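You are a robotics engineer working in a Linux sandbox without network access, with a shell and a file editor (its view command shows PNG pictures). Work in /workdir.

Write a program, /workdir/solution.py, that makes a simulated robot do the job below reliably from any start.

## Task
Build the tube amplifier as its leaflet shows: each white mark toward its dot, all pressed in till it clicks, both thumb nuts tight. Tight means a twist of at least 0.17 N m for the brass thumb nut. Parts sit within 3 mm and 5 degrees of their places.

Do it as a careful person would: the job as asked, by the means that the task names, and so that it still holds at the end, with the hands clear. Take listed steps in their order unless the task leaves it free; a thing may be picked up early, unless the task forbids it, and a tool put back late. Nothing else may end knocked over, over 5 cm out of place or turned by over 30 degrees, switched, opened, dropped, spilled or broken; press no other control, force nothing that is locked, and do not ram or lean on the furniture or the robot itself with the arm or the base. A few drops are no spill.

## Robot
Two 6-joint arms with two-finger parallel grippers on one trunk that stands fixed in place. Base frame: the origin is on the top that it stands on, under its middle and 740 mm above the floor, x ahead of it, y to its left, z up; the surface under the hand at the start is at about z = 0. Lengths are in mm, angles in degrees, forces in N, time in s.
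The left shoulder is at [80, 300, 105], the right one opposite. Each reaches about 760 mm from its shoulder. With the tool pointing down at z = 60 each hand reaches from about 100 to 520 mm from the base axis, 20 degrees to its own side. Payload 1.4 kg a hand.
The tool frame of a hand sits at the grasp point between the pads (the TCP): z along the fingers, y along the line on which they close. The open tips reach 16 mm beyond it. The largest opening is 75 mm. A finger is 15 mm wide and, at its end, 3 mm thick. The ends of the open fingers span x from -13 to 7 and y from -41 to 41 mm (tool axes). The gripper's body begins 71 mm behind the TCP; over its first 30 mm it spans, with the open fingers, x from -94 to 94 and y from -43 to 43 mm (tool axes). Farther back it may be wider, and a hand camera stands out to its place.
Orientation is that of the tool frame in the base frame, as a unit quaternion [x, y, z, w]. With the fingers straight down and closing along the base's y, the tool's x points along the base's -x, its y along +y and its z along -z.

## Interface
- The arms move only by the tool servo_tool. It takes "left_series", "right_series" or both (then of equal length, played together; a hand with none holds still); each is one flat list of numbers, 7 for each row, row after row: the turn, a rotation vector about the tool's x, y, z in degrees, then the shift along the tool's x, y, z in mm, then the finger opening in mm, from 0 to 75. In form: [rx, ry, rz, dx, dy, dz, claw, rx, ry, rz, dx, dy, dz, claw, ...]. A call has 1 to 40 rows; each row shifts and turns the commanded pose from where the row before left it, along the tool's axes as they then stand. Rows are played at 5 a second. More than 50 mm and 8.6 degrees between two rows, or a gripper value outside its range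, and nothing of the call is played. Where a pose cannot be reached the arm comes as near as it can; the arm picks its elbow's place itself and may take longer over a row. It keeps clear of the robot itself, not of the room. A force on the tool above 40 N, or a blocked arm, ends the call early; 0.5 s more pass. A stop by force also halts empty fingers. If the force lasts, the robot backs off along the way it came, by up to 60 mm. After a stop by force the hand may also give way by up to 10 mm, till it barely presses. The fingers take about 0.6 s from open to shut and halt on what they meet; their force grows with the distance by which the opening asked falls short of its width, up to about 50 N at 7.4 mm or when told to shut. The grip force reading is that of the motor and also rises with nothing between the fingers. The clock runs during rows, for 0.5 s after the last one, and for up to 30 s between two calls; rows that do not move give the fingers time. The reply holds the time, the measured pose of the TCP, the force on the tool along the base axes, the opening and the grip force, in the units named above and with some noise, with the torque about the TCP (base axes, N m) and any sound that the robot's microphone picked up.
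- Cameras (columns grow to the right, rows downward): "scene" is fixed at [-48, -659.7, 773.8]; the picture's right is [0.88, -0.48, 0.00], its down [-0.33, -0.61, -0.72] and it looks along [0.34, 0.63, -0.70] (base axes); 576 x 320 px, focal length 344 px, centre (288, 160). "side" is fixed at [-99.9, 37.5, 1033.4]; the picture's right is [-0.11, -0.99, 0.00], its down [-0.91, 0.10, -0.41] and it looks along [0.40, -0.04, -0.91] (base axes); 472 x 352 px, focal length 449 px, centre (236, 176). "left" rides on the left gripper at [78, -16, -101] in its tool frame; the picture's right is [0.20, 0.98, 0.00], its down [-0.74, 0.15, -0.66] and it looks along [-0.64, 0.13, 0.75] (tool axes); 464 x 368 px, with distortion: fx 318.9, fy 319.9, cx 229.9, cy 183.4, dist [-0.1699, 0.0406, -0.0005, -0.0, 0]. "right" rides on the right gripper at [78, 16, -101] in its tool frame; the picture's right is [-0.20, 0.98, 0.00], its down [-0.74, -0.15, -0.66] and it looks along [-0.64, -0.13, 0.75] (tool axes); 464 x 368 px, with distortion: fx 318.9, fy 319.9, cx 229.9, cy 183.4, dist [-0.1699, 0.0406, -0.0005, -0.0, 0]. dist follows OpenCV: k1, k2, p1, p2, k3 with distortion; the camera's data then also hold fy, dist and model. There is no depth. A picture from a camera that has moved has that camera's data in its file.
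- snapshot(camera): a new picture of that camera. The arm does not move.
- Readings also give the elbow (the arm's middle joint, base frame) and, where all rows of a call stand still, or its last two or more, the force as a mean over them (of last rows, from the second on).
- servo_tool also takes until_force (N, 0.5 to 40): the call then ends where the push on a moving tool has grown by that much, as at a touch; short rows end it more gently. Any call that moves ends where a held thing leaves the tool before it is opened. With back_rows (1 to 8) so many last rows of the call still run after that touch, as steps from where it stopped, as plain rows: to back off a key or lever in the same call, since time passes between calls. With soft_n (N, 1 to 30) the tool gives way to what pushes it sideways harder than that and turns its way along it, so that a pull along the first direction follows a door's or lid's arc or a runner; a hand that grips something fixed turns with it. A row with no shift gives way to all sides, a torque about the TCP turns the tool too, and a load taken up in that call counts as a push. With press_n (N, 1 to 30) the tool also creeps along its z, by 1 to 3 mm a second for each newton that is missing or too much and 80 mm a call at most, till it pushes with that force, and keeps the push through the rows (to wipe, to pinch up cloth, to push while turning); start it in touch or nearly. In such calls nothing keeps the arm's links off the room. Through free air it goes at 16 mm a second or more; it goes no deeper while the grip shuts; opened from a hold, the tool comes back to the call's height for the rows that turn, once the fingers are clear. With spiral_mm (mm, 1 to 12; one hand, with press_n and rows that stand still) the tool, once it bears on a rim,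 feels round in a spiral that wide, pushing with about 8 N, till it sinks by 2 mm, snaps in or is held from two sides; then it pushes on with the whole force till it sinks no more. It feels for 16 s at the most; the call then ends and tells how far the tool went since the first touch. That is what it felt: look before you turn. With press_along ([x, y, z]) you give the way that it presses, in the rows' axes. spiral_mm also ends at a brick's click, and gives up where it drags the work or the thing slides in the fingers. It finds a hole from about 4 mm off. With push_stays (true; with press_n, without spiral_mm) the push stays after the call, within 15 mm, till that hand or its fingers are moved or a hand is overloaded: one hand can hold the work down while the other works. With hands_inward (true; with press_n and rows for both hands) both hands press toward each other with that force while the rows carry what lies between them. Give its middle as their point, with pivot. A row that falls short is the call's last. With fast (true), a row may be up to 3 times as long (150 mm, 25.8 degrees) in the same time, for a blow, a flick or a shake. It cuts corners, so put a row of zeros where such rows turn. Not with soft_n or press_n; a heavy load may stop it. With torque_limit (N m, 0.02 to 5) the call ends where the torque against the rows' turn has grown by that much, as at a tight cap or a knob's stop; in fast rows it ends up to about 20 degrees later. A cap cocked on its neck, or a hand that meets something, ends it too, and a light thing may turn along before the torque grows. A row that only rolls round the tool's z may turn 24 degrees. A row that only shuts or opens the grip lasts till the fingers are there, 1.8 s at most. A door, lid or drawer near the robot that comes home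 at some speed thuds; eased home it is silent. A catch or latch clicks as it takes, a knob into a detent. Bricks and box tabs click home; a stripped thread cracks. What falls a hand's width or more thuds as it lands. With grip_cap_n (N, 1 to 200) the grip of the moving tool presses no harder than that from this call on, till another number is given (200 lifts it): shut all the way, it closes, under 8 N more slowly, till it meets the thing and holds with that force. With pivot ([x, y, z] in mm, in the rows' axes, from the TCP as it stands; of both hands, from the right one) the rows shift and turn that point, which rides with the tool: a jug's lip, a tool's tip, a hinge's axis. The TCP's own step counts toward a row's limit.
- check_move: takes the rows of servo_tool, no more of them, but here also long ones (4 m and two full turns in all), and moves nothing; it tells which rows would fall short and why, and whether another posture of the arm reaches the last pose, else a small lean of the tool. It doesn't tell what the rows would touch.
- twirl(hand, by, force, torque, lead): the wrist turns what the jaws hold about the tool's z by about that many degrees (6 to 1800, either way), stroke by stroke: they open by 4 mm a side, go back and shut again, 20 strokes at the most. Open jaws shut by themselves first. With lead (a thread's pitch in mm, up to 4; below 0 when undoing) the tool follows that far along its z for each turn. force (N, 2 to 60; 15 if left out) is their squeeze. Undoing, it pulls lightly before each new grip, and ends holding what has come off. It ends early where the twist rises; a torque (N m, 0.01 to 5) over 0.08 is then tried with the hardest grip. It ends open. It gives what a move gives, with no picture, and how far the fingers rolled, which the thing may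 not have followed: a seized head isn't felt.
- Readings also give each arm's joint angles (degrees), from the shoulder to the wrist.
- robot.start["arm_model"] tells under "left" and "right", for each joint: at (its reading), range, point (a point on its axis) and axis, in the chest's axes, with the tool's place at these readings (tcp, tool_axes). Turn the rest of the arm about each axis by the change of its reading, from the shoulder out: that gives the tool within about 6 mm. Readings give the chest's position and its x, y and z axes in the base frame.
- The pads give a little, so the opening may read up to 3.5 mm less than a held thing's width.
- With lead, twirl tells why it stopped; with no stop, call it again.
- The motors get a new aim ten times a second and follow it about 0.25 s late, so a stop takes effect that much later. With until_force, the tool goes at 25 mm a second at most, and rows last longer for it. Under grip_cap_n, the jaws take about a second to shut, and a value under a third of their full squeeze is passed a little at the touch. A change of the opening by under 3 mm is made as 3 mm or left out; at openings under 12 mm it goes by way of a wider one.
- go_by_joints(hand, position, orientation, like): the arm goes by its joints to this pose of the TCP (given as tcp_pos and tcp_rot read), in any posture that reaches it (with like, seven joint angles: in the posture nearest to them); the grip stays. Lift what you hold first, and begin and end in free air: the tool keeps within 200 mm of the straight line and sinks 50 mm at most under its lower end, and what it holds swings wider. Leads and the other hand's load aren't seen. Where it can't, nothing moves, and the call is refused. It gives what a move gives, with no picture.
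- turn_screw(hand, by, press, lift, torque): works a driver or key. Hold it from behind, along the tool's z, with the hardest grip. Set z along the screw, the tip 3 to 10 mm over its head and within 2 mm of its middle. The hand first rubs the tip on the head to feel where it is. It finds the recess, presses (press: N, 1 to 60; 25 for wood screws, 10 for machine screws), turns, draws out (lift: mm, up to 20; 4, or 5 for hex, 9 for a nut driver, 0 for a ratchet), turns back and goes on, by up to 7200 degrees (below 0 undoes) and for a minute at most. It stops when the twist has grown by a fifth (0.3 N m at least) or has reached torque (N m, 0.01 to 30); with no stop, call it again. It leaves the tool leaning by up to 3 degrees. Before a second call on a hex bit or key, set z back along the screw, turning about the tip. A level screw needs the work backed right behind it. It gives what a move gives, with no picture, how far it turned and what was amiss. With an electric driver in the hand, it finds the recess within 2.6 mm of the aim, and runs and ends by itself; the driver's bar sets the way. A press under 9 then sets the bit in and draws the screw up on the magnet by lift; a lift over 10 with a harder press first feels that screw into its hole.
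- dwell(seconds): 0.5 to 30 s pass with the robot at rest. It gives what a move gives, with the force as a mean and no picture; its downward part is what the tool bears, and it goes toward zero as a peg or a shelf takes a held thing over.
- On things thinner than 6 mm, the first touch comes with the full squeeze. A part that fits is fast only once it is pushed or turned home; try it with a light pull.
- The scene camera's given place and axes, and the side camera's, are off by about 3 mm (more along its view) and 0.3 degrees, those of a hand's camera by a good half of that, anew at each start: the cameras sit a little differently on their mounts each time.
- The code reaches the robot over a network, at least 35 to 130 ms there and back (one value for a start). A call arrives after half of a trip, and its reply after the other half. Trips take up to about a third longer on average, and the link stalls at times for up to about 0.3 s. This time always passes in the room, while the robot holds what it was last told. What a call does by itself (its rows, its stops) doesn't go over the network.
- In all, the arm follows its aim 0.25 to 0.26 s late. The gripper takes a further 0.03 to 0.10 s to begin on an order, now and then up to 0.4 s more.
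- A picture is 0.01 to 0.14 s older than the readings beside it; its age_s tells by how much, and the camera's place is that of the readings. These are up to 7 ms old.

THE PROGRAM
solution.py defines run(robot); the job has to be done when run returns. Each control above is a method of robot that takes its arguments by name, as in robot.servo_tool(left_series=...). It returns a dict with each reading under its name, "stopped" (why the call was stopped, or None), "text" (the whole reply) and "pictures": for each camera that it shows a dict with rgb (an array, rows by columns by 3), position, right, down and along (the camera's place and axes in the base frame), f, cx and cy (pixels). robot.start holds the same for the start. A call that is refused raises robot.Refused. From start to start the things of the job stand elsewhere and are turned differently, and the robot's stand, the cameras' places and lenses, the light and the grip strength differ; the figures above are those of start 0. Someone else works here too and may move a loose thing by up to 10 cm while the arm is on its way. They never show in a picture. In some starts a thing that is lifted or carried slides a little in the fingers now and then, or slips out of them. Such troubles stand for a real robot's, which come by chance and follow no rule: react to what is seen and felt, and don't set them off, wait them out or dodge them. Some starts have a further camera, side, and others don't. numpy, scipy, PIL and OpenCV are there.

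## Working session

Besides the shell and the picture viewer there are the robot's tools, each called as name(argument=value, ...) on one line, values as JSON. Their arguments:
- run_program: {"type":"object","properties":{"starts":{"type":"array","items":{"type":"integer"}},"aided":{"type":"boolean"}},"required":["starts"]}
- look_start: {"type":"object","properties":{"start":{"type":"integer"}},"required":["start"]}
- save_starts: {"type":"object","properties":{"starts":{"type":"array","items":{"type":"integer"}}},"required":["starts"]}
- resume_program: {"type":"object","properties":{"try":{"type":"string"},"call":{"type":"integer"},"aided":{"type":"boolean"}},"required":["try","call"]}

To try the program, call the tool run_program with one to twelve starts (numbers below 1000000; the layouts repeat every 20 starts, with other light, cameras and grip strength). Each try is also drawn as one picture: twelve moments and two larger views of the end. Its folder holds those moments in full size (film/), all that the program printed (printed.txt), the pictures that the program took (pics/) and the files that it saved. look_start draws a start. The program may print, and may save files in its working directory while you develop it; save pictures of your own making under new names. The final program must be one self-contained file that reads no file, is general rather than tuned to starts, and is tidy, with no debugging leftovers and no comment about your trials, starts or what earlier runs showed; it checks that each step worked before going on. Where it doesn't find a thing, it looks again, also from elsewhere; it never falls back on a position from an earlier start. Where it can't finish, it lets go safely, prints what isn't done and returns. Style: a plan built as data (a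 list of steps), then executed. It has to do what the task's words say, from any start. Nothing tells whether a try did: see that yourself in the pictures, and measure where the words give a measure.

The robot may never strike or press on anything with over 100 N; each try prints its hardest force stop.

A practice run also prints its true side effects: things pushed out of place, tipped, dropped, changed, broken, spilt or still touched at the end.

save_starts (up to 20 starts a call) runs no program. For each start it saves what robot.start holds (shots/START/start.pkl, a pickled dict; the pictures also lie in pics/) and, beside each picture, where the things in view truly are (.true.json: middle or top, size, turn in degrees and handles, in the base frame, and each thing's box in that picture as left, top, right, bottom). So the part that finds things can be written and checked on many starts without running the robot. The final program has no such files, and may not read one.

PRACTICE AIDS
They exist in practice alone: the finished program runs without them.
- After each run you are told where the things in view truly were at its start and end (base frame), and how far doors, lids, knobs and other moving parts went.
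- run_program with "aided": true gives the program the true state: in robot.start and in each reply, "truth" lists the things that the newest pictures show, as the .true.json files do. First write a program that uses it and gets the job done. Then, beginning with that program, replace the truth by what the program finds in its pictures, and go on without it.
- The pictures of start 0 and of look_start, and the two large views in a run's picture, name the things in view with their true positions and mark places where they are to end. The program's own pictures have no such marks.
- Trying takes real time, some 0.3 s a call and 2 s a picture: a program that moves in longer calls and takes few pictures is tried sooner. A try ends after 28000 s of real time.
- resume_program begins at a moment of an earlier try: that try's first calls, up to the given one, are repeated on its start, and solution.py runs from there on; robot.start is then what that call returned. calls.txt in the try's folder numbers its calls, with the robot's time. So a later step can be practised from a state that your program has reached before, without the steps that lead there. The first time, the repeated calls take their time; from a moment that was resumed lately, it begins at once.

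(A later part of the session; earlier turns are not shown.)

```bash
cd /workdir; sed -n 1,300p src/h_hands.py
```

```text
# ---------------------------------------------------------------- taking and fitting parts

# The point between the pads through which a held part's axis runs, and the finger tips' low edge.
PAD, TIP = np.array([1.0, 0.0, 8.0]), np.array([7.0, 0.0, 16.0])
# Shifts (toward the rear, to the left) and turns with which a part that does not go in is tried.
TRIES = [(0, 0, 0), (0, 0, 0), (1.5, 0, 0), (-1.5, 0, 0), (0, 1.3, 2), (0, -1.3, -2), (3, 0, 2),
         (-3, 0, -2), (1.8, 1.5, -3), (-1.8, -1.5, 3), (1.8, -1.5, 0), (-1.8, 1.5, 0)]
# The forces in N with which a part is pressed till it clicks.
FORCES = (14, 18, 22, 26, 30, 34, 38)
# Places in the chassis' frame where a part may be set down for a new grasp.
STAGES = [(-150, 0, 0), (-150, 45, 0), (-150, -45, 0), (-230, 50, 0), (-230, -50, 0),
          *((x, y, 0) for x in (-90, -150) for y in (230, -230, 300, -300))]


@dataclass(frozen=True)
class Slot:
    """Where a part belongs, in the chassis' frame."""
    kind: Kind
    place: tuple
    seat: float                     # the height of the part when it is home
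    rim: float                      # how much higher it stands when it is caught on the rim
    over: float = 0.0               # how much higher still it has to come in
    clicks: bool = True

    def __str__(self):
        side = "left " if self.place[1] > 0 else "right " if self.place[1] < 0 else "middle "
        return side * (KIT[self.kind] > 1) + self.kind.name


@dataclass
class Way:
    """How a part is to be carried: the hand's pose in the part's frame, and where the part ends."""
    cost: float
    arm: Arm = None
    part: Part = None
    grasp: np.ndarray = None
    goal: np.ndarray = None


def grasp_of(kind, yaw, lean):
    """A hand's pose in the frame of the part that it holds."""
    return tool_pose(UP * kind.grip, yaw, lean) @ frame(-PAD)


def squared_up(kind, hold):
    """A part's pose in the hand once the pads have centred it."""
    axis = hold[:3, 2] * [1, 0, 1]
    rotation = turn(np.degrees(np.cross(hold[:3, 2], axis / np.linalg.norm(axis)))) @ hold[:3, :3]
    if kind.square:
        rotation = rotation @ turn(UP * ((bearing(rotation[1]) + 45) % 90 - 45))
    middle = carry(hold, UP * kind.grip) * [1, 0, 1]
    return frame(middle - rotation[:, 2] * kind.grip, rotation)


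def fit_held(view, kind, hold, pillars=()):
    """A held part as the picture has it, near the pose that it had in the hand."""
    pose, across = view.tool @ hold, view.tool[:3, 1]
    axes = np.array([np.cross(across, pose[:3, 2]), across, pose[:3, 2]])
    swing = np.radians(np.cross(np.eye(3), pose[:3, 2] * kind.grip)).T
    spread = np.array([1.2, 2.0, 1.2, 0.5, 1.2, 1.0 if kind.square else 3.0])
    whiten = np.block([[axes, axes @ swing], [np.zeros((3, 3)), axes]]) / spread[:, None]
    depth = np.r_[unit(pose[:3, 3] - view.eye), 0, 0, 0] / (0.025 * kind.height)
    return fit_part(view, kind.lifted, pose, np.vstack([whiten, depth]), pillars)


def slid_holds(view, kind, hold, count=5):
    """The likeliest poses in the hand of a part that has slid and swung between the pads."""
    shape = kind.lifted.body(carry(inverse(view.tool @ hold), view.eye), 4.0)
    slides = grid((-15, 15), (0, 0), (-15, 24), spacing=1.0)
    middle, found = frame(carry(hold, UP * kind.grip)), []
    unlikely = 0.02 * np.abs(slides @ hold[:3, :2]).sum(1) + 0.002 * np.abs(slides @ hold[:3, 2])
    for swing in range(-30, 31, 3):
        swung = nudged(middle, np.array([0, 0, 0, 0, swing, 0])) @ inverse(middle) @ hold
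        points, onward = (carry(view.tool, carry(swung, shape[:, :3] + step * shape[:, 3:]) + slides[:, None])
                          for step in (0, 0.5))
        doubts = unlikely + 0.003 * abs(swing)
        scores = matches(view, points, onward) - doubts
        best = scores.argmax()
        found.append((scores[best], shifted(swung, slides[best]), doubts[best]))
    return [entry[1:] for entry in sorted(found, key=lambda entry: -entry[0])[:count]]


class Hands(Bench):
    """Takes parts and sets them down."""

    def __init__(self, robot, slots):
        super().__init__(robot)
        self.slots = slots
        # The grasp that was last attempted, and the poses at which a hand has had trouble.
        self.attempted, self.shunned = np.eye(4), []

    def part_in(self, slot):
        return next((part for part in self.beneath(self.on_chassis(*slot.place))
                     if part.kind is slot.kind and part.fitted), None)

    def parts_for(self, slot):
        """The loose parts, from the one that has the slot's rank from right to left on."""
        rank = sum(other.kind is slot.kind and other.place[1] < slot.place[1]
                   and not self.part_in(other) for other in self.slots)
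        parts = sorted(self.loose(slot.kind), key=lambda part: self.from_chassis(part.place)[1])
        if self.lacking(slot.kind):
            raise Trouble("a %s is not to be found" % slot.kind.name)
        return sorted(parts, key=lambda part: abs(parts.index(part) - rank))

    def awkwardness(self, arm, pose, opening, rise, blocks):
        """How awkward it is for a hand to be at this pose, and to come and go from above."""
        x, y, _ = self.from_chassis(pose[:3, 3])
        if (y * arm.side < (-90 if x > -110 else -160) or not arm.chain.reaches(pose, 4.0)
                or not arm.chain.reaches(shifted(pose, UP * rise))):
            return np.inf
        room = room_for(arm, pose, hand_points(arm, opening), blocks)
        shun = sum(np.exp(-np.sum((gap(pose, other) / np.repeat([50, 15], 3)) ** 2))
                   for other in self.shunned)
        return np.inf if room < 3 else 0.25 * max(0.0, 12.0 - room) ** 2 + 4 * shun

    def strain(self, arm, pose, point):
        """How far the wrist is wound by pressing down at a point."""
        joints = arm.chain.joints_for(pose)
        wound = arm.chain.wound(joints, point - pose[:3, 3], -35.0 * UP)
        return np.linalg.norm(wound[3:]) if arm.chain.margin(joints + wound) > 1 else np.inf

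    def askew(self, pose):
        return wrap(yaw_of(pose) - yaw_of(self.chassis))

    def choose_grasp(self, arm, part, home, rise, least_lean=6):
        """The easiest way for an arm to bring a part to a pose, coming in from rise above it."""
        kind, blocks = part.kind, self.things(part, *self.beneath(home)) + self.racks()
        spin = 0.0 if kind.marked else -self.askew(part.pose)
        start, best = upright(part.place, yaw_of(part.pose) + spin), Way(np.inf)
        yaws = np.arange(-180, 180, 90 if kind.square else 10)
        for lean in range(least_lean, 46, 4):
            takes, gives = np.full((2, len(yaws)), np.inf)
            for (costs, pose, up), (i, yaw) in itertools.product(
                    ((takes, start, 35), (gives, home, rise)), enumerate(yaws)):
                hand = pose @ grasp_of(kind, yaw, lean)
                aside = abs(self.askew(hand))
                if aside < 99:
                    costs[i] = (((aside / 40) ** 2 + bool(kind.stripe) * (aside / 30) ** 4) / 2
                                + self.awkwardness(arm, hand, kind.width + 16, up, blocks))
                if costs is gives and np.isfinite(costs[i]):
                    costs[i] += self.strain(arm, hand, home[:3, 3])
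            for (i, take), (j, give) in itertools.product(enumerate(takes), enumerate(gives)):
                if (i == j or not kind.marked) and take + give < best.cost:
                    best = Way(take + give, arm, part, grasp_of(kind, yaws[i] + spin, lean),
                               home @ upright((0, 0, 0), yaws[j] - yaws[i] - spin))
        return best

    def best_way(self, part, *goal):
        ways = (self.choose_grasp(arm, part, *goal) for arm in self.arms.values())
        return min(ways, key=lambda way: way.cost)

    def stages(self, part):
        """The free poses at which a part can be stood, with its mark turned more to the front."""
        kind, others = part.kind, self.things(part)
        places = [other.place for other in self.layout if other.kind is kind and kind.racked]
        places += list(self.ground(carry(self.chassis, STAGES)) + UP * kind.spigot)
        places = [place for place in places if beside(place[None], others)[0].min() > kind.radius + 8]
        return [upright(place, yaw_of(self.chassis) + share * self.askew(part.pose))
                for share in ((0, 0.5) if kind.marked else (0,)) for place in places]

    def restage(self, part, *goal):
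        """Moves a part to a place from which a hand can bring it to its goal."""
        for stage in self.stages(part):
            way, pose = self.best_way(part, stage, 30), part.pose
            if way.arm:
                part.pose = way.goal
                onward, part.pose = self.best_way(part, *goal), pose
                if onward.arm:
                    self.pick(way)
                    self.set_down(way.arm, way.goal)
                    return
        raise Trouble("there is no way to hold the %s" % part.kind.name)

    def open_poses(self, part, tilt):
        """Poses at a tilt, on the mat or on the table between the arms, for which there is room."""
        kind, blocks, poses = part.kind, self.things(part), []
        places = carry(self.chassis, np.vstack([grid((-180, 60), (-390, 390), (0, 0), spacing=30),
                                                grid((-250, -220), (-150, 150), (0, 0), spacing=30)]))
        for place, heading in itertools.product(self.ground(places), range(0, 360, 30)):
            pose = toppled(kind, place, heading, tilt)
            hull = carry(pose, kind.hull())
            levels = self.ground(hull)[:, 2]
            if levels.max() == levels.min() <= MAT_Z and beside(hull, blocks)[0].min() > 8:
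                rise = kind.girth if tilt > 45 else place[2] - hull[:, 2].min()
                poses.append(shifted(pose, UP * rise))
        return poses

    def handy(self, part, pose):
        """Whether a hand could take a part that stood at a pose's place."""
        kind, blocks = part.kind, self.things(part)
        hand = upright(pose[:3, 3], yaw_of(self.chassis)) @ grasp_of(kind, 0, 14)
        return any(self.awkwardness(arm, hand, kind.width + 16, 35, blocks) < 10
                   for arm in self.arms.values())

    def cramp(self, arm, pose, kind, blocks):
        """How awkward a pose is for a hand that comes close to the ground."""
        if not -39 < lean_of(pose) < 69 or abs(self.askew(pose)) > 140:
            return np.inf
        opening = kind.width + 16
        points = hand_points(arm, opening)
        sag = 0.05 * np.linalg.norm((points - TIP)[:, [0, 2]], axis=1, keepdims=True)
        if clearance(carry(pose, points) - UP * sag, self.supports()) < 1:
            return np.inf
        cost = self.awkwardness(arm, pose, opening, 35, blocks)
        if np.isfinite(cost):
            cost += np.sum(((arm.chain.solve(pose) - arm.chain.home) / 50) ** 2)
            cost += 10 * (not arm.chain.reaches(pose, 10.0))
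        return cost

    def fallen_grasps(self, part, pose, leans, alongs=(0,)):
        """The ways in which a part can be taken from where it would lie, with the hand at these leans."""
        kind, blocks, ways = part.kind, self.things(part), []
        for arm, side, lean, along in itertools.product(self.arms.values(), (1, -1), leans, alongs):
            grasp = grasp_of(kind, 90 - 90 * side, lean + side * tilt_of(pose))
            grasp = frame((min(0.0, kind.girth - 12.5), 0, along)) @ grasp
            cost = self.cramp(arm, pose @ grasp, kind, blocks) + abs(along) / 2
            ways.append(Way(cost, arm, part, grasp))
        return sorted((way for way in ways if np.isfinite(way.cost)), key=lambda way: way.cost)

    def easiest(self, ways, goals):
        """The easiest of the ways, carried on to one of the goals, which come with their costs."""
        best = Way(np.inf)
        for way in ways:
            blocks = self.things(way.part)
            for cost, goal in goals:
                cost += way.cost
                if cost < best.cost:
                    cost += self.cramp(way.arm, goal @ way.grasp, way.part.kind, blocks)
                    best = replace(way, cost=cost, goal=goal) if cost < best.cost else best
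        return best

    def way_up(self, part):
        """The way to stand a fallen part up; or else to lay it so that there is one."""
        ways = self.fallen_grasps(part, part.pose, range(-38, 47, 4), (0, 12, -12))
        if not ways:
            return Way(np.inf)
        tilt = 25.0 * (part.kind.height < 1.6 * part.kind.radius)
        way = self.easiest(ways, [(0, pose) for pose in self.open_poses(part, tilt) if self.handy(part, pose)])
        return way if way.arm else self.easiest(ways, [
            (onward.cost, bed) for bed in self.open_poses(part, 90)
            for onward in self.fallen_grasps(part, bed, [-34]) if lean_of(onward.grasp) > 0])

    def make_room(self, fallen):
        """The way to take a loose part that stands close to a fallen one elsewhere."""
        def distance(pose):
            return np.linalg.norm(pose[:2, 3] - fallen.middle[:2])

        near = [part for part in self.standing() if distance(part.pose) < 90
                and not (part.fitted or part.lying or part.kind is BAR)]
        for part in sorted(near, key=lambda part: distance(part.pose)):
            ways = (self.best_way(part, stage, 30) for stage in self.stages(part) if distance(stage) > 130)
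            way = next((way for way in ways if way.arm), None)
            if way is not None:
                return way
        raise Trouble("there is no way to hold the fallen %s" % fallen.kind.name)

    def stand_up(self, part):
        """Takes a close look at a fallen part, and stands it up or lays it ready for that."""
        arm, along = self.arm_at(part.middle), wrap(2 * (bearing(part.pose[:3, 2]) - yaw_of(self.chassis))) / 2
        views = [view for aside in (0, 50, -50)
                 for view in self.looks(arm, [part.middle], wrap(2 * (along + aside)) / 2)]
        seen = [confirm_fallen(views, guess, self.pillars(part)) for guess in (part, part.reversed)]
        say('NOTE fallen', part.kind.name, [(other.middle, round(bearing(other.pose[:3, 2])), round(tilt_of(other.pose)), round(other.merit, 2)) for other in [part] + seen])
        seen = max(seen, key=lambda other: other.merit)
        if seen.merit < 0.12 * len(views):
            self.miss(part)
            raise Trouble("the fallen %s is not where it was" % part.kind.name)
        flat = self.ground(seen.middle[None])[0] + UP * part.kind.girth
        level = abs(tilt_of(seen.pose) - 90) < 8 and abs(flat[2] - seen.middle[2]) < 5
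        part.pose = toppled(part.kind, flat, bearing(seen.pose[:3, 2])) if level else seen.pose
        way = self.way_up(part)
        way = way if way.arm else self.make_room(part)
        self.pick(way)
        self.set_down(way.arm, way.goal)
        if way.part is part and tilt_of(way.goal) < 45:
            part.pose = upright(self.ground(way.goal[None, :3, 3])[0] + UP * part.kind.spigot, yaw_of(way.goal))

    def find_mark(self, part):
        """Looks round a part for its mark; one that does not show is taken to be at its back."""
        for aside in (0, 60, -60):
            for view in self.looks(self.arm_at(part.place), [part.middle], aside):
                if self.sight_part(view, part, 15) and part.turned:
                    return
        part.pose = upright(part.place, yaw_of(self.chassis) + 180)

    def fetch(self, slot, rise, least_lean=6):
        """Takes a part for a slot, after standing it up, turning or moving it where that is needed."""
        goal = (self.on_chassis(*slot.place, slot.seat), rise, least_lean)
        for _ in range(10):
            fallen = [part for part in self.standing()
                      if part.lying and (part.kind is slot.kind or part.middle[2] > DECK_Z)]
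            if fallen:
                self.stand_up(fallen[0])
                continue
            parts = self.parts_for(slot)
            if slot.kind.marked and not parts[0].turned:
                self.find_mark(parts[0])
            ready = [part for part in parts
                     if not slot.kind.marked or part.turned and abs(self.askew(part.pose)) < 40]
            way = next((way for way in (self.best_way(part, *goal) for part in ready) if way.arm), None)
```

```bash
cd /workdir; sed -n 301,600p src/h_hands.py; cat src/z_run.py
```

```text
            if way is not None:
                self.pick(way)
                return way
            self.restage(parts[0], *goal)
        raise Trouble("no %s can be made ready" % slot.kind.name)

    def sight_part(self, view, part, reach):
        """Brings a loose part's pose up to date, if it shows within reach of its place."""
        pillars = self.pillars(part)
        if part.lying:
            seen = fit_fallen(view, part.kind, part.pose, pillars, 0.7)
            say('  seen', view.n, round(seen.merit, 2))
            if seen.merit > 0.4:
                middle = view.at_height(view.pixels(seen.middle), part.middle[2])
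                part.pose = toppled(part.kind, middle, bearing(seen.pose[:3, 2]), tilt_of(part.pose))
            return seen.merit > 0.4
        found = (search(view, part.kind, part.place, reach, pillars, 4)
                 or search(view, part.kind.plain, part.place, min(6, reach), pillars, 4))
        for seen in found[:1]:
            spin = 0.0 if seen.turned else yaw_of(part.pose) - yaw_of(seen.pose)
            part.pose = upright(seen.place, yaw_of(seen.pose) + spin)
            part.turned |= seen.turned
            say('  seen', view.n, round(seen.merit, 2))
        return bool(found)

    def check_neighbours(self, view, part):
        """Makes sure that the loose parts that show round this one are where they were."""
        for other in self.standing(part):
            pillars = self.pillars(other)
            if (not other.fitted and not other.lying and other.kind is not BAR
                    and np.linalg.norm(other.place - part.place) < 130
                    and share_in_view(view, other, pillars) >= 0.8
                    and not search(view, other.kind.plain, other.place, 6, pillars, 4)):
                self.miss(other)
                raise Trouble("a %s is not where it was" % other.kind.name)

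    def pick(self, way):
        """Takes a part and lifts it clear."""
        arm, part = way.arm, way.part
        kind, planned = part.kind, part.pose
        levels = [planned[2, 3]] if part.lying else kind.levels
        lowest = min(levels, key=lambda level: abs(level - planned[2, 3])) - 2.0

        def over(rise):
            pose = shifted(part.pose, UP * (rise + max(0.0, lowest - part.place[2])))
            return pose @ way.grasp @ frame((0, -arm.middle, 0))

        say(kind.name, arm.name, round(way.cost, 1), 'yaw', round(yaw_of(part.pose @ way.grasp)), round(yaw_of(way.goal @ way.grasp)), 'lean', round(lean_of(way.grasp)), part.place)
        self.give_room(arm)
        arm.claw, high = min(arm.OPEN, kind.width + 24), over(part.overhang + 25)
        places = [high[:3, 3] - turn(UP * yaw_of(high))[:, 0] * back for back in (30, 15, 0)]
        before = within_reach(arm, places, yaw_of(high), lean_of(high), (5.0, 2.5))
        self.attempted = over(0)
        self.travel(arm, over(35) if before is None else before)
        for rise, reach in ((20, 15), (0, 6)):
            view = arm.look()
            if not self.sight_part(view, part, reach):
                self.miss(part)
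                raise Trouble("the %s is not where it was" % kind.name)
            if rise:
                self.check_neighbours(view, part)
            if abs(gap(planned, part.pose)[5]) > 15:
                raise Trouble("the %s is not turned as it was taken to be" % kind.name)
            arm.move(over(rise), step=10, rest=1)
        arm.settle(over(0), 1.2, 3)
        say('  at', gap(planned, part.pose), gap(over(0), arm.pose))
        if np.linalg.norm(gap(arm.pose, over(0))[:3]) > 5:
            raise Trouble("the hand does not get to the %s" % kind.name)
        arm.fingers(0, 4)
        if abs(arm.opening - kind.width) > 3:
            raise Trouble("the fingers missed the %s" % kind.name)
        arm.part, arm.hold = part, squared_up(kind, inverse(arm.pose) @ part.pose)
        arm.taken = shifted(arm.hold, [0, arm.middle, 0])
        arm.nudge(UP * (kind.depth + 21), step=6)
        self.sight_held(arm, arm.look())
        arm.middle += 0.6 * (carry(arm.hold, UP * kind.grip)[1] - arm.middle)
        shortfall = part.place[2] + kind.depth + 8 - (arm.pose @ arm.hold)[2, 3]
        if shortfall > 0:
            arm.nudge(UP * shortfall, step=6)
        save_state(self, 'picked')

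    def sight_held(self, arm, view):
        """Brings the pose of the part in the hand up to date."""
        kind = arm.part.kind if arm.part.turned else arm.part.kind.fallen
        if abs(arm.opening - kind.width) > 3:
            raise Trouble("the %s is lost" % kind.name)
        seen = fit_held(view, kind, arm.taken)
        if seen.merit < 0.7:
            needed = seen.merit + 0.15
            for hold, doubt in slid_holds(view, kind, arm.taken):
                other = fit_held(view, kind, hold)
                if other.merit - doubt > needed:
                    seen, needed = other, other.merit - doubt
                    say('  SLID', gap(arm.taken, inverse(view.tool) @ other.pose))
                    arm.taken = inverse(view.tool) @ other.pose
        say('  held', view.n, round(seen.merit, 2), gap(arm.taken, inverse(view.tool) @ seen.pose))
        if seen.merit > 0.5:
            arm.hold = inverse(view.tool) @ seen.pose

    def lower(self, arm, home, weight=1.0, rim=np.inf):
        """Lets the held part down in small steps, keeping it over its home, till it bears.

        Well above the rim, a lag is more likely the joints' friction. The hand's aim is left
        by weight below where the hand ends.
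        """
        asked = rise = gap(home, arm.pose @ arm.hold)[2]
        while rise - asked < (4.0 if rise < rim + 3 else 8.0) and asked > -1.0:
            miss = gap(arm.pose, shifted(home, UP * rise) @ inverse(arm.hold))
            arm.nudge(0.6 * miss - [0, 0, 2.5, 0, 0, 0], step=2.0)
            asked, rise = asked - 2.5, gap(home, arm.pose @ arm.hold)[2]
            say('  down', round(asked, 1), gap(home, arm.pose @ arm.hold), arm.read('contact_force'))
        arm.nudge(UP * max(0.0, rise - asked - weight))
        return rise

    def let_go(self, arm, pose):
        """Leaves the held part at a pose and draws back."""
        part = arm.part
        arm.fingers(part.kind.width + 14, 3)
        part.pose, arm.part, arm.hold = pose, None, None
        self.draw_back(arm, part.overhang + 20)

    def set_down(self, arm, pose):
        """Puts the held part down on a free place, or in a hole of its rack."""
        def hand_at(rise):
            return shifted(pose, UP * rise) @ inverse(arm.hold)

        kind = arm.part.kind
        depth = kind.depth
        self.travel(arm, hand_at(depth + 20))
        self.sight_held(arm, arm.look())
        for x, y, _ in TRIES[1:]:
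            arm.move(shifted(hand_at(depth + 6), (x, y, 0)), step=6)
            arm.settle(shifted(hand_at(depth + 6), (x, y, 0)), 1.2, 3)
            if self.lower(arm, shifted(pose, (x, y, -5))) < 10 or not kind.racked:
                self.let_go(arm, pose)
                return
        raise Trouble("the %s can't be set down" % kind.name)


class Fitter(Hands):
    """Fits the parts that are plugged or pushed on."""

    def sight_chassis(self, view):
        """How the chassis appears displaced in this view; None where it does not show."""
        covered = [socket for socket in SOCKETS + COLLARS if self.beneath(self.on_chassis(*socket))]
        arm = self.arms[view.hand]
        held = [Part(arm.part.kind, view.tool @ arm.hold).pillar] if arm.part else []
        fit = track_chassis(view, self.chassis, 1.0, self.pillars() + held, covered)
        say('  chassis', view.n, fit and (fit.count, round(fit.support, 2), gap(self.chassis, fit.pose)))
        return fit and fit.pose @ inverse(self.chassis)

    def confirm_chassis(self, arm):
        """How the chassis appears displaced when it is seen from the front."""
        places = [self.on_chassis(-95, 30 * arm.side, z)[:3, 3] for z in (130, 150, 170)]
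        poses = (within_reach(arm, [place], yaw_of(self.chassis), 10) for place in places)
        self.travel(arm, next((pose for pose in poses if pose is not None and clearance(
            carry(pose, hand_and_load(arm)), self.blocks()) > 10), None))
        seen = self.sight_chassis(arm.look())
        say('NOTE confirmed chassis', seen is not None)
        if seen is None:
            self.doubted = True
            raise Trouble("the chassis is not where it was")
        return seen

    def insert(self, arm, slot, home):
        """Steers the held part into its slot, till it rests there. Tells where its home truly is."""
        def hand_at(rise):
            return shifted(target, UP * rise) @ inverse(arm.hold)

        def approach():
            high = hand_at(start + 22)
            self.travel(arm, high if arm.chain.reaches(high) else hand_at(start + 10))

        seen, target, start = None, home, slot.rim + slot.over
        approach()
        others = self.things(*self.beneath(home))
        for x, y, yaw in TRIES:
            for rise, within in ((start + 7, 2.5), (start + 4, 1.0)):
                view = arm.look()
                self.sight_held(arm, view)
                now = self.sight_chassis(view)
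                if now is None and seen is None:
                    now = self.confirm_chassis(arm)
                    approach()
                seen = seen if now is None else now
                target = nudged(seen @ home, np.array([x, y, 0, 0, 0, yaw]))
                points = carry(hand_at(0), hand_points(arm, slot.kind.width))
                if not arm.chain.reaches(hand_at(0), 0.5) or clearance(points, others) < -1:
                    raise Trouble("the %s does not sit right in the fingers" % slot.kind.name)
                arm.settle(hand_at(rise), within)
            self.lower(arm, target, rim=slot.rim)
            if self.press(arm, target, (6, 10)) < 8 or self.link.heard("snap"):
                return target
            start = slot.rim
            arm.move(hand_at(start + 6), step=5)
        raise Trouble("the %s does not go in" % slot)

    def press(self, arm, home, forces):
        """Presses straight down, ever harder till a click. Tells how far above home the part is."""
        rest, lever = arm.aim, home[:3, 3] - arm.pose[:3, 3]
        last, sunk, rise = 0, 0.0, gap(home, arm.pose @ arm.hold)[2]

        def push(pushes, pause=0):
            arm.play([arm.chain.loaded(rest, lever, -UP * newtons) for newtons in pushes], pause)

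        for force in forces:
            if self.link.heard("snap") or rise < -9:
                break
            try:
                push(np.arange((last if sunk < 5 else 0) + 2, force + 1, 2), 1)
            except Stopped as stop:
                say('  STOP', stop)
                return gap(home, arm.pose @ arm.hold)[2]
            sunk = rise - gap(home, arm.pose @ arm.hold)[2]
            rest, last, rise = shifted(rest, -UP * sunk), force, rise - sunk
            say('  press', force, gap(home, arm.pose @ arm.hold), arm.read('contact_force'), self.link.sounds)
        rest = shifted(rest, UP * 0.08 * last)
        push(np.linspace(last, 0, 5)[1:])
        return rise

    def sight_seat(self, arm, part):
        """How far above its home a fitted part shows; None where it does not."""
        view = arm.look()
        seen = self.sight_chassis(view)
        home = part.pose if seen is None else seen @ part.pose
        fits = (fit_part(view, part.kind, shifted(home, UP * rise), [1, 1, 2, 1, 1, 3],
                         self.pillars(part)) for rise in (0, 4, 8, 12))
        best = max(fits, key=lambda fit: fit.merit)
        say('  home', view.n, round(best.merit, 2), gap(home, best.pose))
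        return gap(home, best.pose)[2] if best.merit > 0.5 else None

    def push_home(self, arm, part, forces):
        """Presses on a fitted part's top with the finger tips, for where it slides in their grip."""
        top, opening = carry(part.pose, UP * part.kind.height), round(0.4 * part.kind.width)
        others, choices = self.things(part, *self.beneath(part.pose)), []
        for yaw, lean in itertools.product(range(-60, 61, 15), range(6, 46, 6)):
            pose = tool_pose(top, yaw_of(self.chassis) + yaw, lean) @ frame(-TIP - (0, arm.middle, 0))
            cost = self.awkwardness(arm, pose, opening, 30, others) + (yaw / 40) ** 2
            if np.isfinite(cost):
                choices.append((cost + self.strain(arm, pose, top), len(choices), pose))
        if not choices:
            raise Trouble("no hand gets on top of the %s" % part.kind.name)
        pose = min(choices)[2]
        self.travel(arm, shifted(pose, UP * 30))
        seen = self.sight_chassis(arm.look())
        home, arm.hold = part.pose if seen is None else seen @ part.pose, inverse(pose) @ part.pose
        arm.fingers(opening)
        arm.settle(shifted(home, UP * 18) @ inverse(arm.hold))
        self.lower(arm, home)
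        self.press(arm, home, forces)
        arm.hold = None
        self.draw_back(arm, 25)
        arm.fingers(part.kind.width + 14)

    def fit(self, slot):
        """Brings a part into its slot, and sees to it that it is all the way home."""
        forces = FORCES if slot.clicks else FORCES[:3]
        if not self.part_in(slot):
            way = self.fetch(slot, slot.rim + slot.over + 12)
            self.link.sounds.clear()
            self.press(way.arm, self.insert(way.arm, slot, way.goal), forces)
            say('RESULT', slot, self.link.sounds)
            way.part.fitted = True
            self.let_go(way.arm, way.goal)
        part = self.part_in(slot)
        arm = min(self.arms.values(), key=lambda arm: np.linalg.norm(arm.pose[:3, 3] - part.place))
        for pushes in range(3):
            if self.link.heard("snap"):
                return
            rise = self.sight_seat(arm, part)
            if rise is not None and rise < 2.2 and (pushes == 2 or not slot.clicks):
                return
            if pushes < 2:
                say('NOTE push home', slot, rise)
                self.push_home(arm, part, (6, 10, *forces))
        raise Trouble("the %s is not home" % slot)


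# ---------------------------------------------------------------- the plan

@dataclass(frozen=True)
class Step:
    name: str
    action: Callable
    slot: Slot = None

    def take(self, builder):
        self.action(builder, *([self.slot] if self.slot else []))


def fitting(action, *slot, **more):
    slot = Slot(*slot, **more)
    return Step("fit the %s" % slot, action, slot)


# Getting ready, the leaflet's steps in their order, and clearing the hands.
PLAN = [
    Step("calibrate the arms", Builder.calibrate),
    Step("find the parts", Builder.survey),
    *(fitting(Builder.fit, TRANSFORMER, SOCKETS[i], SOCKET_Z, 14.4) for i in (0, 3)),
    *(fitting(Builder.fit, CAPACITOR, SOCKETS[i], SOCKET_Z, 14.4) for i in (2, 1)),
    fitting(Builder.fit, POWER_TUBE, SOCKETS[4], SOCKET_Z, 14.4),
    fitting(Builder.fit, RECTIFIER, SOCKETS[5], SOCKET_Z, 14.4),
    fitting(Builder.fit, POWER_TUBE, SOCKETS[6], SOCKET_Z, 14.4),
    *(fitting(Builder.fit, SMALL_TUBE, COLLARS[i], 0.0, 12.1, over=5) for i in (2, 0, 1)),
    *(fitting(Builder.fit, SHIELD, collar, FLANGE_Z, 12.1, over=36, clicks=False)
      for collar in COLLARS),
    *(fitting(Builder.fit, KNOB, SHAFTS[i], 1.0, 14.3) for i in (1, 0)),
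    fitting(Builder.fit_bar, BAR, (0, 0), POST_Z, STUD_Z - POST_Z, clicks=False),
    *(fitting(Builder.fit_nut, NUT, POSTS[i], POST_Z + BAR.height, 7.0, clicks=False)
      for i in (1, 0)),
    Step("take the hands clear", Builder.withdraw),
]
ATTEMPTS = 8


def attempt(builder, step, troubled=False):
    """Takes a step, and after trouble takes it again. Tells whether it worked."""
    for _ in range(ATTEMPTS):
        try:
            if troubled:
                builder.recover()
            if troubled and step.slot:
                builder.look_again()
            save_state(builder, step.name)
            step.take(builder)
            return True
        except Trouble as trouble:
            print("%s: %s" % (step.name, trouble))
            say('TROUBLE', step.name, trouble); on_trouble(builder)
            troubled = True
    return False


def run(robot):
    builder = Builder(robot, [step.slot for step in PLAN if step.slot])
    steps = list(PLAN)
    steps = steps[resumed(builder):]  # dev
    while steps and attempt(builder, steps[0]):
        steps.pop(0)
    if steps and attempt(builder, steps[-1], troubled=True):
        steps.pop()
    for step in steps:
        print("not done:", step.name)
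```

```bash
cd /workdir/dev; cat feas2.py; echo ------; cat t_up2.py; echo ------; cat t_stock.py; echo -----; cat hooks.py
```

```text
from dv import *
import os,sys,collections
src=open('/workdir/src/z_run.py').read(); exec(src[:src.index('ATTEMPTS')])
KN={k.name:k for k in KINDS}
def state(run,st,n=None):
    d=rundir((run,st)); ns=sorted(int(f[:-4]) for f in os.listdir(d+'/state')); n=ns[-2] if n is None else max(m for m in ns if m<=n); S=pk((run,st),'state/%d'%n)
    B=Builder(FakeRobot(st%20),[s.slot for s in PLAN if s.slot]); B.chassis=S['bench']['chassis']
    B.parts=[Part(**dict(p,kind=KN[p['kind']])) for p in S['parts']]; B.layout=[Part(**dict(p,kind=KN[p['kind']])) for p in S['racked']]
    for h,a in B.arms.items(): a.chain.errors=S['arms'][h]['errors']; a.lens=S['arms'][h]['lens']
    return B
------
from feas2 import *
import lib
def trial(B,part,slot,mark):
    kind=part.kind; t=time.time(); out=[kind.name[:6],B.from_chassis(part.middle).round().astype(int).tolist(),'h%d t%d'%(bearing(part.pose[:3,2]),tilt_of(part.pose))]
    mark=[mark]
    def pick(w):
        a=w.part.pose@w.grasp; B.w=w; out.append('| %s%s%.0f y%d l%d'%('' if w.part is part else w.part.kind.name[:5]+':',w.arm.name[0],w.cost,yaw_of(a),lean_of(a)))
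    def set_down(arm,pose):
        b=pose@B.w.grasp; B.w.part.pose=pose; out.append('> %s y%d l%d t%d'%(B.from_chassis(pose[:3,3])[:2].round().astype(int).tolist(),yaw_of(b),lean_of(b),tilt_of(pose)))
    def find_mark(p):
        true=p.pose@upright((0,0,0),mark[0])
        if abs(B.askew(true))<125 or not kind.stripe or kind.pointer: p.pose,p.turned=true,True; out.append('mark%d'%B.askew(true))
        else: p.pose=upright(p.place,yaw_of(B.chassis)+180); mark[0]=wrap(yaw_of(true)-yaw_of(p.pose)); out.append('back')
    lib.confirm_fallen=lambda v,p,q: replace(p,merit=1.0*(p is part))
    B.pick,B.set_down,B.find_mark,B.looks=pick,set_down,find_mark,lambda *a:[0]
    B.loose=lambda k,B=B:[part] if k is kind else []; B.lacking=lambda k:0
    try: w=B.fetch(slot,slot.rim+slot.over+12); out.append('OK y%d'%yaw_of(w.goal@w.grasp))
    except Trouble as e: out.append('FAIL %s'%e)
    print(*out,'%.0fs'%(time.time()-t),flush=True)
if __name__=='__main__':
  for st in map(int,sys.argv[1:]):
    B=state(45,st); P=[p for p in B.parts if p.lying]
    if not P:
        k,c,h,t={6007:(CAPACITOR,(463,-355,39),196,34),6010:(TRANSFORMER,(456,467,23),82,90),6012:(CAPACITOR,(412,-470,29),97,49)}[st]; P=[Part(k,toppled(k,c,h,t))]; B.parts+=P
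    part=P[0]; slot=[s for s in B.slots if s.kind is part.kind and not B.part_in(s)][0]
    trial(B,part,slot,90)
------
from t_fall import *
import lib
lib.say=lambda *a:print(*a) if 'stock' in a[0] else None
for st in map(int,sys.argv[1:]):
    B,L=bench(st)
    T={(k,tuple(c)) for v in L for k,c in lying(v)}; seen=set()
    for k,c in T:
        if (k,tuple(np.round(np.array(c)/20))) in seen: continue
        seen.add((k,tuple(np.round(np.array(c)/20))))
        views=sorted(L,key=lambda v:np.linalg.norm(v.pixels(np.array([c]))[0]-(230,130))+np.linalg.norm(v.eye-c)/3)[:6:2]
        t=time.time(); print(st,k.name,np.round(c),end=''); n=len(B.parts); B.take_stock(views,k,True,np.array(c)); del B.parts[n:]; print('   %.0fs'%(time.time()-t))
-----


# ---- development only
import pickle as _pickle, sys as _sys, time as _time, os as _os
np.set_printoptions(suppress=True, linewidth=220, precision=1)
_LOG = []; _JOINTS = []
_OUT = [None]; _R = [None]
def say(*a):
    if _OUT[0] is None: _OUT[0] = open('out.txt', 'w')
    print('[%d]' % _R[0].n, *a, file=_OUT[0], flush=True)
class _Robot:
    def __init__(s, r): s.r = r; s.start = r.start; s.Refused = r.Refused; s.n = 0; s.truth = r.start.get('truth'); s.calls = open('io.txt', 'w')
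    def __getattr__(s, name):
        f = getattr(s.r, name)
        def call(**k):
            try: r = f(**k)
            except s.Refused as e: print('REFUSED', name, e, file=s.calls, flush=True); raise
            s.n += 1
            if r.get('truth'): s.truth = r['truth']
            hs = [h for h in HANDS if h + '_series' in k or k.get('hand') == h]
            extra = [l for l in r['text'].split('\n') if not l.startswith(('left_', 'right_', 'chest', 't:', 'taken', 'left joints', 'right joints'))]
            for h in hs if name != 'check_move' else []:
                print(s.n, r['t'], name[:5], h, len(k.get(h + '_series', [])) // 7, {a: (np.round(np.array(b, float), 2).tolist()) for a, b in k.items() if 'series' not in a and a != 'hand'}, r[h + '_tcp_pos'], 'F', r[h + '_contact_force'], 'M', r[h + '_wrist_torque'], 'g', r[h + '_opening'], r[h + '_finger_force'], *extra, file=s.calls, flush=True)
            if not hs or name == 'check_move': print(s.n, name, k.get('camera', ''), *extra, file=s.calls, flush=True)
            return r
        return call
_look = Arm.look
def _look2(s):
    v = _look(s); v.n = _R[0].n
    b = _B[0]
    _LOG.append(dict(n=v.n, hand=v.hand, joints=v.joints, opening=v.opening, reading=v.reading, mount=v.mount, pose=v.pose.copy(), rgb=cv2.imencode('.png', v.rgb)[1], truth=_R[0].truth, notes=dict(chassis=b and b.chassis, hold=s.hold, held=s.part and s.part.kind.name, parts=b and [(p.kind.name, p.pose.copy(), p.fitted) for p in b.parts], where=_sys._getframe(1).f_code.co_name + '<' + _sys._getframe(2).f_code.co_name)))
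    v.log = _LOG[-1]['notes']
    return v
Arm.look = _look2
_play = Link.play
def _play2(s, aims, rest=0, **o):
    try: _play(s, aims, rest, **o)
    finally:
        for a, poses in aims.items():
            _JOINTS.append((_R[0].n, a.name, [p.copy() for p in poses], a.aim.copy(), a.joints, a.reading, a.part and a.part.kind.name, _sys._getframe(3).f_code.co_name))
Link.play = _play2
_B = [None]; _init = Bench.__init__
def _init2(s, r): _B[0] = s; _init(s, r)
Bench.__init__ = _init2
def _state(b):
    ix = lambda p: p and b.parts.index(p)
    return dict(bench={k: v for k, v in vars(b).items() if k not in ('link', 'arms', 'parts', 'missed', 'slots', 'layout', 'asides')}, racked=[dict(vars(p), kind=p.kind.name) for p in b.layout], parts=[dict(vars(p), kind=p.kind.name) for p in b.parts],
                arms={h: dict(aim=a.aim, claw=a.claw, lens=a.lens, hold=a.hold, more=dict(taken=a.taken, middle=a.middle, misplaced=a.misplaced), part=ix(a.part), errors=a.chain.errors) for h, a in b.arms.items()})
def save_state(b, tag=''):
    _os.makedirs('state', exist_ok=True); _pickle.dump(_state(b), open('state/%d.pkl' % _R[0].n, 'wb')); say('== state', tag)
PLAN = globals().get("PLAN")
def resumed(b):
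    if _R[0].start['t'] == 0: return 0
    run_, call = open('/workdir/dev/resume.txt').read().split()[:2]; load_state(b, run_, int(call))
    if any(a.part for a in b.arms.values()): b.recover()
    first = next(i for i, s in enumerate(PLAN) if s.slot and not b.part_in(s.slot))
    return first - (first > 2 and PLAN[first - 1].slot.kind is NUT and 'again' in open('/workdir/dev/resume.txt').read())
def on_trouble(b):
    save_state(b, 'trouble'); _R[0].snapshot(camera='scene')
    for a in b.arms.values():
        if np.linalg.norm(a.pose[:3, 3] - a.rest) > 30: a.look()
def load_state(b, run, call):
    import glob
    S = _pickle.load(open(glob.glob('/workdir/runs/%s/state/%d.pkl' % ('%03d_*' % run if isinstance(run, int) else run, call))[0], 'rb')); _R[0].n = call
    K = {k.name: k for k in globals().values() if isinstance(k, Kind)}
    vars(b).update(S['bench']); b.parts = [Part(**{k: v for k, v in dict(p, kind=K[p['kind']]).items() if k in Part.__dataclass_fields__}) for p in S['parts']]
    if 'racked' not in S: S['racked'] = [p for p in _pickle.load(open(sorted(glob.glob('/workdir/runs/%s/state/*.pkl' % run), key=lambda f: int(f.split('/')[-1][:-4]))[0], 'rb'))['parts'] if K[p['kind']].racked]
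    b.layout = [Part(**dict(p, kind=K[p['kind']])) for p in S['racked']]
    for h, a in b.arms.items():
        d = S['arms'][h]; vars(a).update(d.get('more', {})); a.aim, a.claw, a.lens, a.hold, a.chain.errors = d['aim'], d['claw'], d['lens'], d['hold'], d['errors']; a.part = None if d['part'] is None else b.parts[d['part']]
        if 'misplaced' not in d['more']:
            n = np.array([78, -16 * a.side, -101]); e = a.lens[:3, 3] - n; a.chain.errors[15:18] += e; a.lens[:3, 3] = n; a.misplaced = e * [-1, 1, -1]
_run = run
def run(robot):
    t0 = _time.time(); r = _R[0] = _Robot(robot)
    if 'left' not in r.start.get('pictures', {}) or 'right' not in r.start['pictures']:
        r.start = dict(r.start, pictures=_pickle.load(open('/workdir/shots/8/start.pkl', 'rb'))['pictures'])
    try: _run(r)
    except Exception:
        import traceback; say('CRASH', traceback.format_exc())
    finally:
        _pickle.dump(_LOG, open('log.pkl', 'wb')); _pickle.dump(_JOINTS, open('joints.pkl', 'wb')); _pickle.dump(robot.start.get('truth'), open('truth0.pkl', 'wb')); say('real', round(_time.time() - t0), 'cpu', round(_time.process_time()))
def nut_truth(c):
    ts = [t for t in _R[0].truth or [] if 'nut' in t['name'] and np.linalg.norm(np.array(t['centre']) - c) < 30]
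    return ts and (ts[0]['centre'], ts[0]['yaw'], ts[0]['foot_top_z'])
# forced faults, chosen by the start's number
_ST = int(_os.getcwd().split('start')[-1]) if 'start' in _os.getcwd() else -1
_DONE = set()
def _once(key):
    if key in _DONE: return
    _DONE.add(key); raise Trouble('FORCED %s' % (key,))
if _ST // 1000 == 7:      # no hard press in the grip
    _press = Fitter.press
    def _press2(s, arm, home, forces): return _press(s, arm, home, (12,) if arm.part and forces[0] == 14 else forces)
    Fitter.press = _press2
if _ST // 1000 == 8:      # trouble with a part over its slot
    _lower = Hands.lower
    def _lower2(s, arm, home, *a, **k):
        who = _sys._getframe(1).f_code.co_name
        if who == 'insert' and arm.part.kind is RECTIFIER and 'doubt' not in _DONE: s.doubted = True; _DONE.add('doubt')
        if who in ('insert', 'start_nut'): _once(arm.part.kind.name)
        return _lower(s, arm, home, *a, **k)
    Hands.lower = _lower2
    _lb = Guard.lower_bar
    def _lb2(s, homes): _once('bar'); return _lb(s, homes)
    Guard.lower_bar = _lb2
if _ST // 1000 == 9:      # trouble with a part in its slot
    _ins = Fitter.insert
    def _ins2(s, arm, slot, home):
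        r = _ins(s, arm, slot, home); _once(slot.kind.name); return r
    Fitter.insert = _ins2
    _sn = Builder.start_nut
    def _sn2(s, arm, slot): _sn(s, arm, slot); _once('nut')
    Builder.start_nut = _sn2
    _wind = wind
    def wind(*a): _once('wind'); return _wind(*a)
    _pb = Guard.pick_bar
    def _pb2(s, bar):
        _pb(s, bar)
        if 'one' not in _DONE: s.arms['left'].fingers(60, 4); _once('one')
    Guard.pick_bar = _pb2
if _ST // 1000 == 6:      # let parts fall over on purpose
    _rng = np.random.default_rng(_ST); _K = [TRANSFORMER, CAPACITOR, POWER_TUBE, SMALL_TUBE, SHIELD, RECTIFIER, KNOB]
    _KS = [_K[(_ST + i) % 7] for i in (0, 2, 3)]
    ATTEMPTS = 5
    _travel = Bench.travel
    def _travel2(s, arm, goal, *a):
        kind = arm.part and arm.part.kind
        if kind in _KS and kind.name not in _DONE and _sys._getframe(1).f_code.co_name == 'approach':
            _DONE.add(kind.name); poses = [arm.pose]
            for p in route(arm, goal, hand_and_load(arm), s.blocks()): poses += between(poses[-1], p, 10, 5)
            k = int(_rng.uniform(0.02, 0.9) * len(poses)) + 1
            arm.move(*poses[1:k + 1], rest=1); say('NOTE dropped', kind.name, (arm.pose @ arm.hold)[:3, 3])
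            arm.fingers(kind.width + 10, 6); arm.fingers(0, 3); arm.move(*poses[k:], rest=1); return
        return _travel(s, arm, goal, *a)
    Bench.travel = _travel2
    PLAN = [p for p in PLAN if not p.slot or p.slot.kind not in (BAR, NUT)]
    _su = Hands.stand_up
    def _su2(s, part):
        def tr(): return [(t['name'][:8], t['centre'], t['tilt']) for t in _R[0].truth or [] if np.linalg.norm(np.array(t['centre']) - part.middle) < 30]
        _su(s, part); [a.look() for a in s.arms.values() if not a.parked]; say('NOTE stood', part.middle, round(tilt_of(part.pose)), tr())
    Hands.stand_up = _su2
```

```bash
cd /workdir; for s in 6014 6015 6016 6017 6018 6019 6020 6021 6022 6023; do echo == $s; grep -E "DROP|TROUBLE|NOTE fallen|NOTE gathered" runs/046_start$s/out.txt | cut -c1-170 | head -8; done
```

```text
== 6014
[147] TROUBLE fit the right capacitor the capacitor is lost
[153] NOTE gathered capacitor [417.3 -70.9 102.7] 0 [383.3 -62.2  80.9]
[159] NOTE fallen capacitor [(array([352. , -62.3,  80.9]), -180, 90, np.float64(0.51)), (array([353.1, -63.5,  79.8]), -180, 89, np.float64(1.28)), (array([354. , -63.5,
[191] NOTE fallen capacitor [(array([ 208.3, -392.3,   26.5]), -120, 90, np.float64(0.51)), (array([ 211.4, -394.2,   27.3]), -122, 84, np.float64(1.16)), (array([ 211.4,
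[297] TROUBLE fit the left capacitor the capacitor is not turned as it was taken to be
[445] TROUBLE fit the right small tube the small tube is lost
[451] NOTE gathered small tube [293.8 -90.2  99.2] 0 [ 281.9 -114.3   60.4]
[566] TROUBLE fit the left shield the shield is lost
== 6015
[206] TROUBLE fit the left power tube the power tube is lost
[212] NOTE gathered power tube [356.5  35.1 100.6] 0 [323.5  74.   79. ]
[218] NOTE fallen power tube [(array([283.8,  69. ,  77.7]), -173, 92, np.float64(0.29)), (array([283.7,  69.5,  77.3]), -173, 92, np.float64(1.17)), (array([283.8,  69. 
[252] NOTE fallen power tube [(array([206.8, 328.9,  25.3]), 90, 90, np.float64(0.29)), (array([206.7, 328. ,  25. ]), 90, 90, np.float64(1.03)), (array([206.8, 328.9,  2
[290] TROUBLE fit the left power tube the power tube is not where it was
[298] NOTE gathered power tube [ 419.9 -259.    24.6] 0 [ 418.2 -257.6   25.9]
[308] TROUBLE fit the left power tube the power tube is not where it was
[316] NOTE gathered power tube [ 418.2 -257.6   25.9] 0 [ 418.2 -258.6   25.8]
== 6016
[246] TROUBLE fit the rectifier tube the rectifier tube is lost
[256] NOTE gathered rectifier tube [357.4 -31.6 100. ] 1 [344.9 197.8   9.3]
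[360] TROUBLE fit the rectifier tube a rectifier tube is not to be found
[438] NOTE fallen rectifier tube [(array([ 153.5, -202.9,   18.4]), -172, 100, np.float64(0.21)), (array([ 152.1, -200.1,   21.4]), -171, 98, np.float64(1.31)), (array([ 
[471] NOTE fallen rectifier tube [(array([ 206.8, -390.2,   25.3]), -120, 90, np.float64(0.21)), (array([ 207.5, -391.3,   25.1]), -121, 90, np.float64(1.26)), (array([ 2
[508] TROUBLE fit the rectifier tube the rectifier tube is not where it was
[520] NOTE gathered rectifier tube [ 296.8 -360.2   22.5] 1 [344.9 197.8   9.3]
[624] TROUBLE fit the rectifier tube a rectifier tube is not to be found
== 6017
[73] TROUBLE fit the left transformer the transformer is lost
[83] NOTE gathered transformer [415.6  84.5 112.1] 1 [ 345.  -333.8    8.9]
[122] NOTE fallen transformer [(array([ 463.9, -285.9,   34.1]), 173, 55, np.float64(0.23)), (array([ 463.9, -285.9,   34.1]), 173, 55, 0.0), (array([ 463.9, -285.9,   34
[122] TROUBLE fit the left transformer the fallen transformer is not where it was
[132] NOTE gathered transformer [ 487.7 -288.7   17.2] 1 [ 345.  -333.8    8.9]
[242] TROUBLE fit the left transformer a transformer is not to be found
[352] NOTE fallen transformer [(array([ 466.6, -286. ,   31.1]), -6, 126, np.float64(0.27)), (array([ 466.6, -286. ,   31.1]), -6, 126, 0.0), (array([ 466.6, -286. ,   31
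[352] TROUBLE fit the left transformer the fallen transformer is not where it was
== 6018
[74] TROUBLE fit the left transformer the transformer is lost
[84] NOTE gathered transformer [417.8  84.2 101.3] 1 [ 344.7 -332.8    9.2]
[128] NOTE fallen transformer [(array([345.1, 316.6,  47.2]), 157, 90, np.float64(1.5)), (array([344.9, 316.6,  47.8]), 157, 91, np.float64(1.53)), (array([344.9, 316.6, 
[164] NOTE fallen transformer [(array([206.7, 329. ,  31.9]), 120, 90, np.float64(1.5)), (array([208.1, 331. ,  27.9]), 120, 90, np.float64(1.47)), (array([208.1, 331. , 
[318] TROUBLE fit the right capacitor the capacitor is lost
[328] NOTE gathered capacitor [417.5 -70.6 100.5] 1 [417.   84.3  74.8]
[410] NOTE fallen capacitor [(array([ 499.3, -365.3,   39. ]), -2, 36, np.float64(0.31)), (array([ 506.2, -364. ,   38.9]), -1, 33, np.float64(0.12)), (array([ 503.3, -36
[410] TROUBLE fit the right capacitor the fallen capacitor is not where it was
== 6019
[142] TROUBLE fit the right capacitor the capacitor is lost
[152] NOTE gathered capacitor [416.9 -71.2 100.5] 1 [346.1 197.4   9. ]
[196] NOTE fallen capacitor [(array([ 361.2, -410. ,   43.1]), -156, 91, np.float64(2.17)), (array([ 360.5, -410.2,   45.1]), -156, 90, np.float64(1.43)), (array([ 361.1,
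[229] NOTE fallen capacitor [(array([ 205.8, -390.1,   26.5]), -120, 90, np.float64(2.17)), (array([ 207.3, -390.9,   28.4]), -122, 84, np.float64(1.29)), (array([ 207.1,
[365] TROUBLE fit the left power tube the power tube is lost
[375] NOTE gathered power tube [357.3  34.5 100. ] 1 [417.    9.2  74.8]
[415] TROUBLE fit the left power tube the power tube is not where it was
[427] NOTE gathered power tube [466.7 196.8  25.8] 1 [417.    9.2  74.8]
== 6020
[73] TROUBLE fit the left transformer the transformer is lost
[83] NOTE gathered transformer [416.9  85.  111.6] 1 [ 344.3 -332.8    9.2]
[190] TROUBLE fit the left transformer a transformer is not to be found
[298] TROUBLE fit the left transformer a transformer is not to be found
[408] TROUBLE fit the left transformer a transformer is not to be found
[516] TROUBLE fit the left transformer a transformer is not to be found
== 6021
[143] TROUBLE fit the right capacitor the capacitor is lost
[153] NOTE gathered capacitor [417.3 -71.1 114.1] 1 [ 344.2 -334.4    9.3]
[195] NOTE fallen capacitor [(array([ 361.5, -370.6,   43.7]), -173, 90, np.float64(1.81)), (array([ 362.5, -371.5,   42.6]), -172, 90, np.float64(1.45)), (array([ 362.9,
[197] TROUBLE fit the right capacitor the small tube is not where it was
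[207] NOTE gathered small tube [ 344.2 -334.4    9.3] 0 [ 331.6 -322.5    9.4]
[213] NOTE fallen capacitor [(array([ 362.5, -371.5,   43. ]), -172, 90, np.float64(1.81)), (array([ 362.4, -372. ,   42.5]), -172, 89, np.float64(1.38)), (array([ 363. ,
[215] TROUBLE fit the right capacitor a small tube is not where it was
[227] NOTE gathered small tube [ 331.6 -322.5    9.4] 1 [ 393.3 -367.4   43. ]
== 6022
[207] TROUBLE fit the left power tube the power tube is lost
[217] NOTE gathered power tube [359.1  36.8  98.8] 1 [349.5 201.1   9.2]
[322] TROUBLE fit the left power tube a power tube is not to be found
[367] NOTE fallen power tube [(array([304.7,  67. ,  76.5]), -169, 91, np.float64(1.18)), (array([304.6,  66.5,  77.3]), -169, 91, np.float64(1.02)), (array([304.7,  67. 
[367] TROUBLE fit the left power tube there is no way to hold the fallen power tube
[375] NOTE fallen power tube [(array([304.6,  66.5,  77.3]), -169, 91, np.float64(1.18)), (array([305.1,  66.4,  76.7]), -169, 91, np.float64(0.93)), (array([304.6,  66.5
[375] TROUBLE fit the left power tube there is no way to hold the fallen power tube
[383] NOTE fallen power tube [(array([305.1,  66.4,  76.7]), -169, 91, np.float64(1.18)), (array([305. ,  66.3,  76.8]), -170, 91, np.float64(1.06)), (array([305.1,  66.4
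== 6023
[202] TROUBLE fit the left power tube the left hand finds no free way
[274] TROUBLE fit the rectifier tube the rectifier tube is lost
[284] NOTE gathered rectifier tube [352.7 -38.9 101.2] 1 [338.2 188.    9.4]
[388] TROUBLE fit the rectifier tube a rectifier tube is not to be found
[494] TROUBLE fit the rectifier tube a rectifier tube is not to be found
[600] TROUBLE fit the rectifier tube a rectifier tube is not to be found
[706] TROUBLE fit the rectifier tube a rectifier tube is not to be found
```

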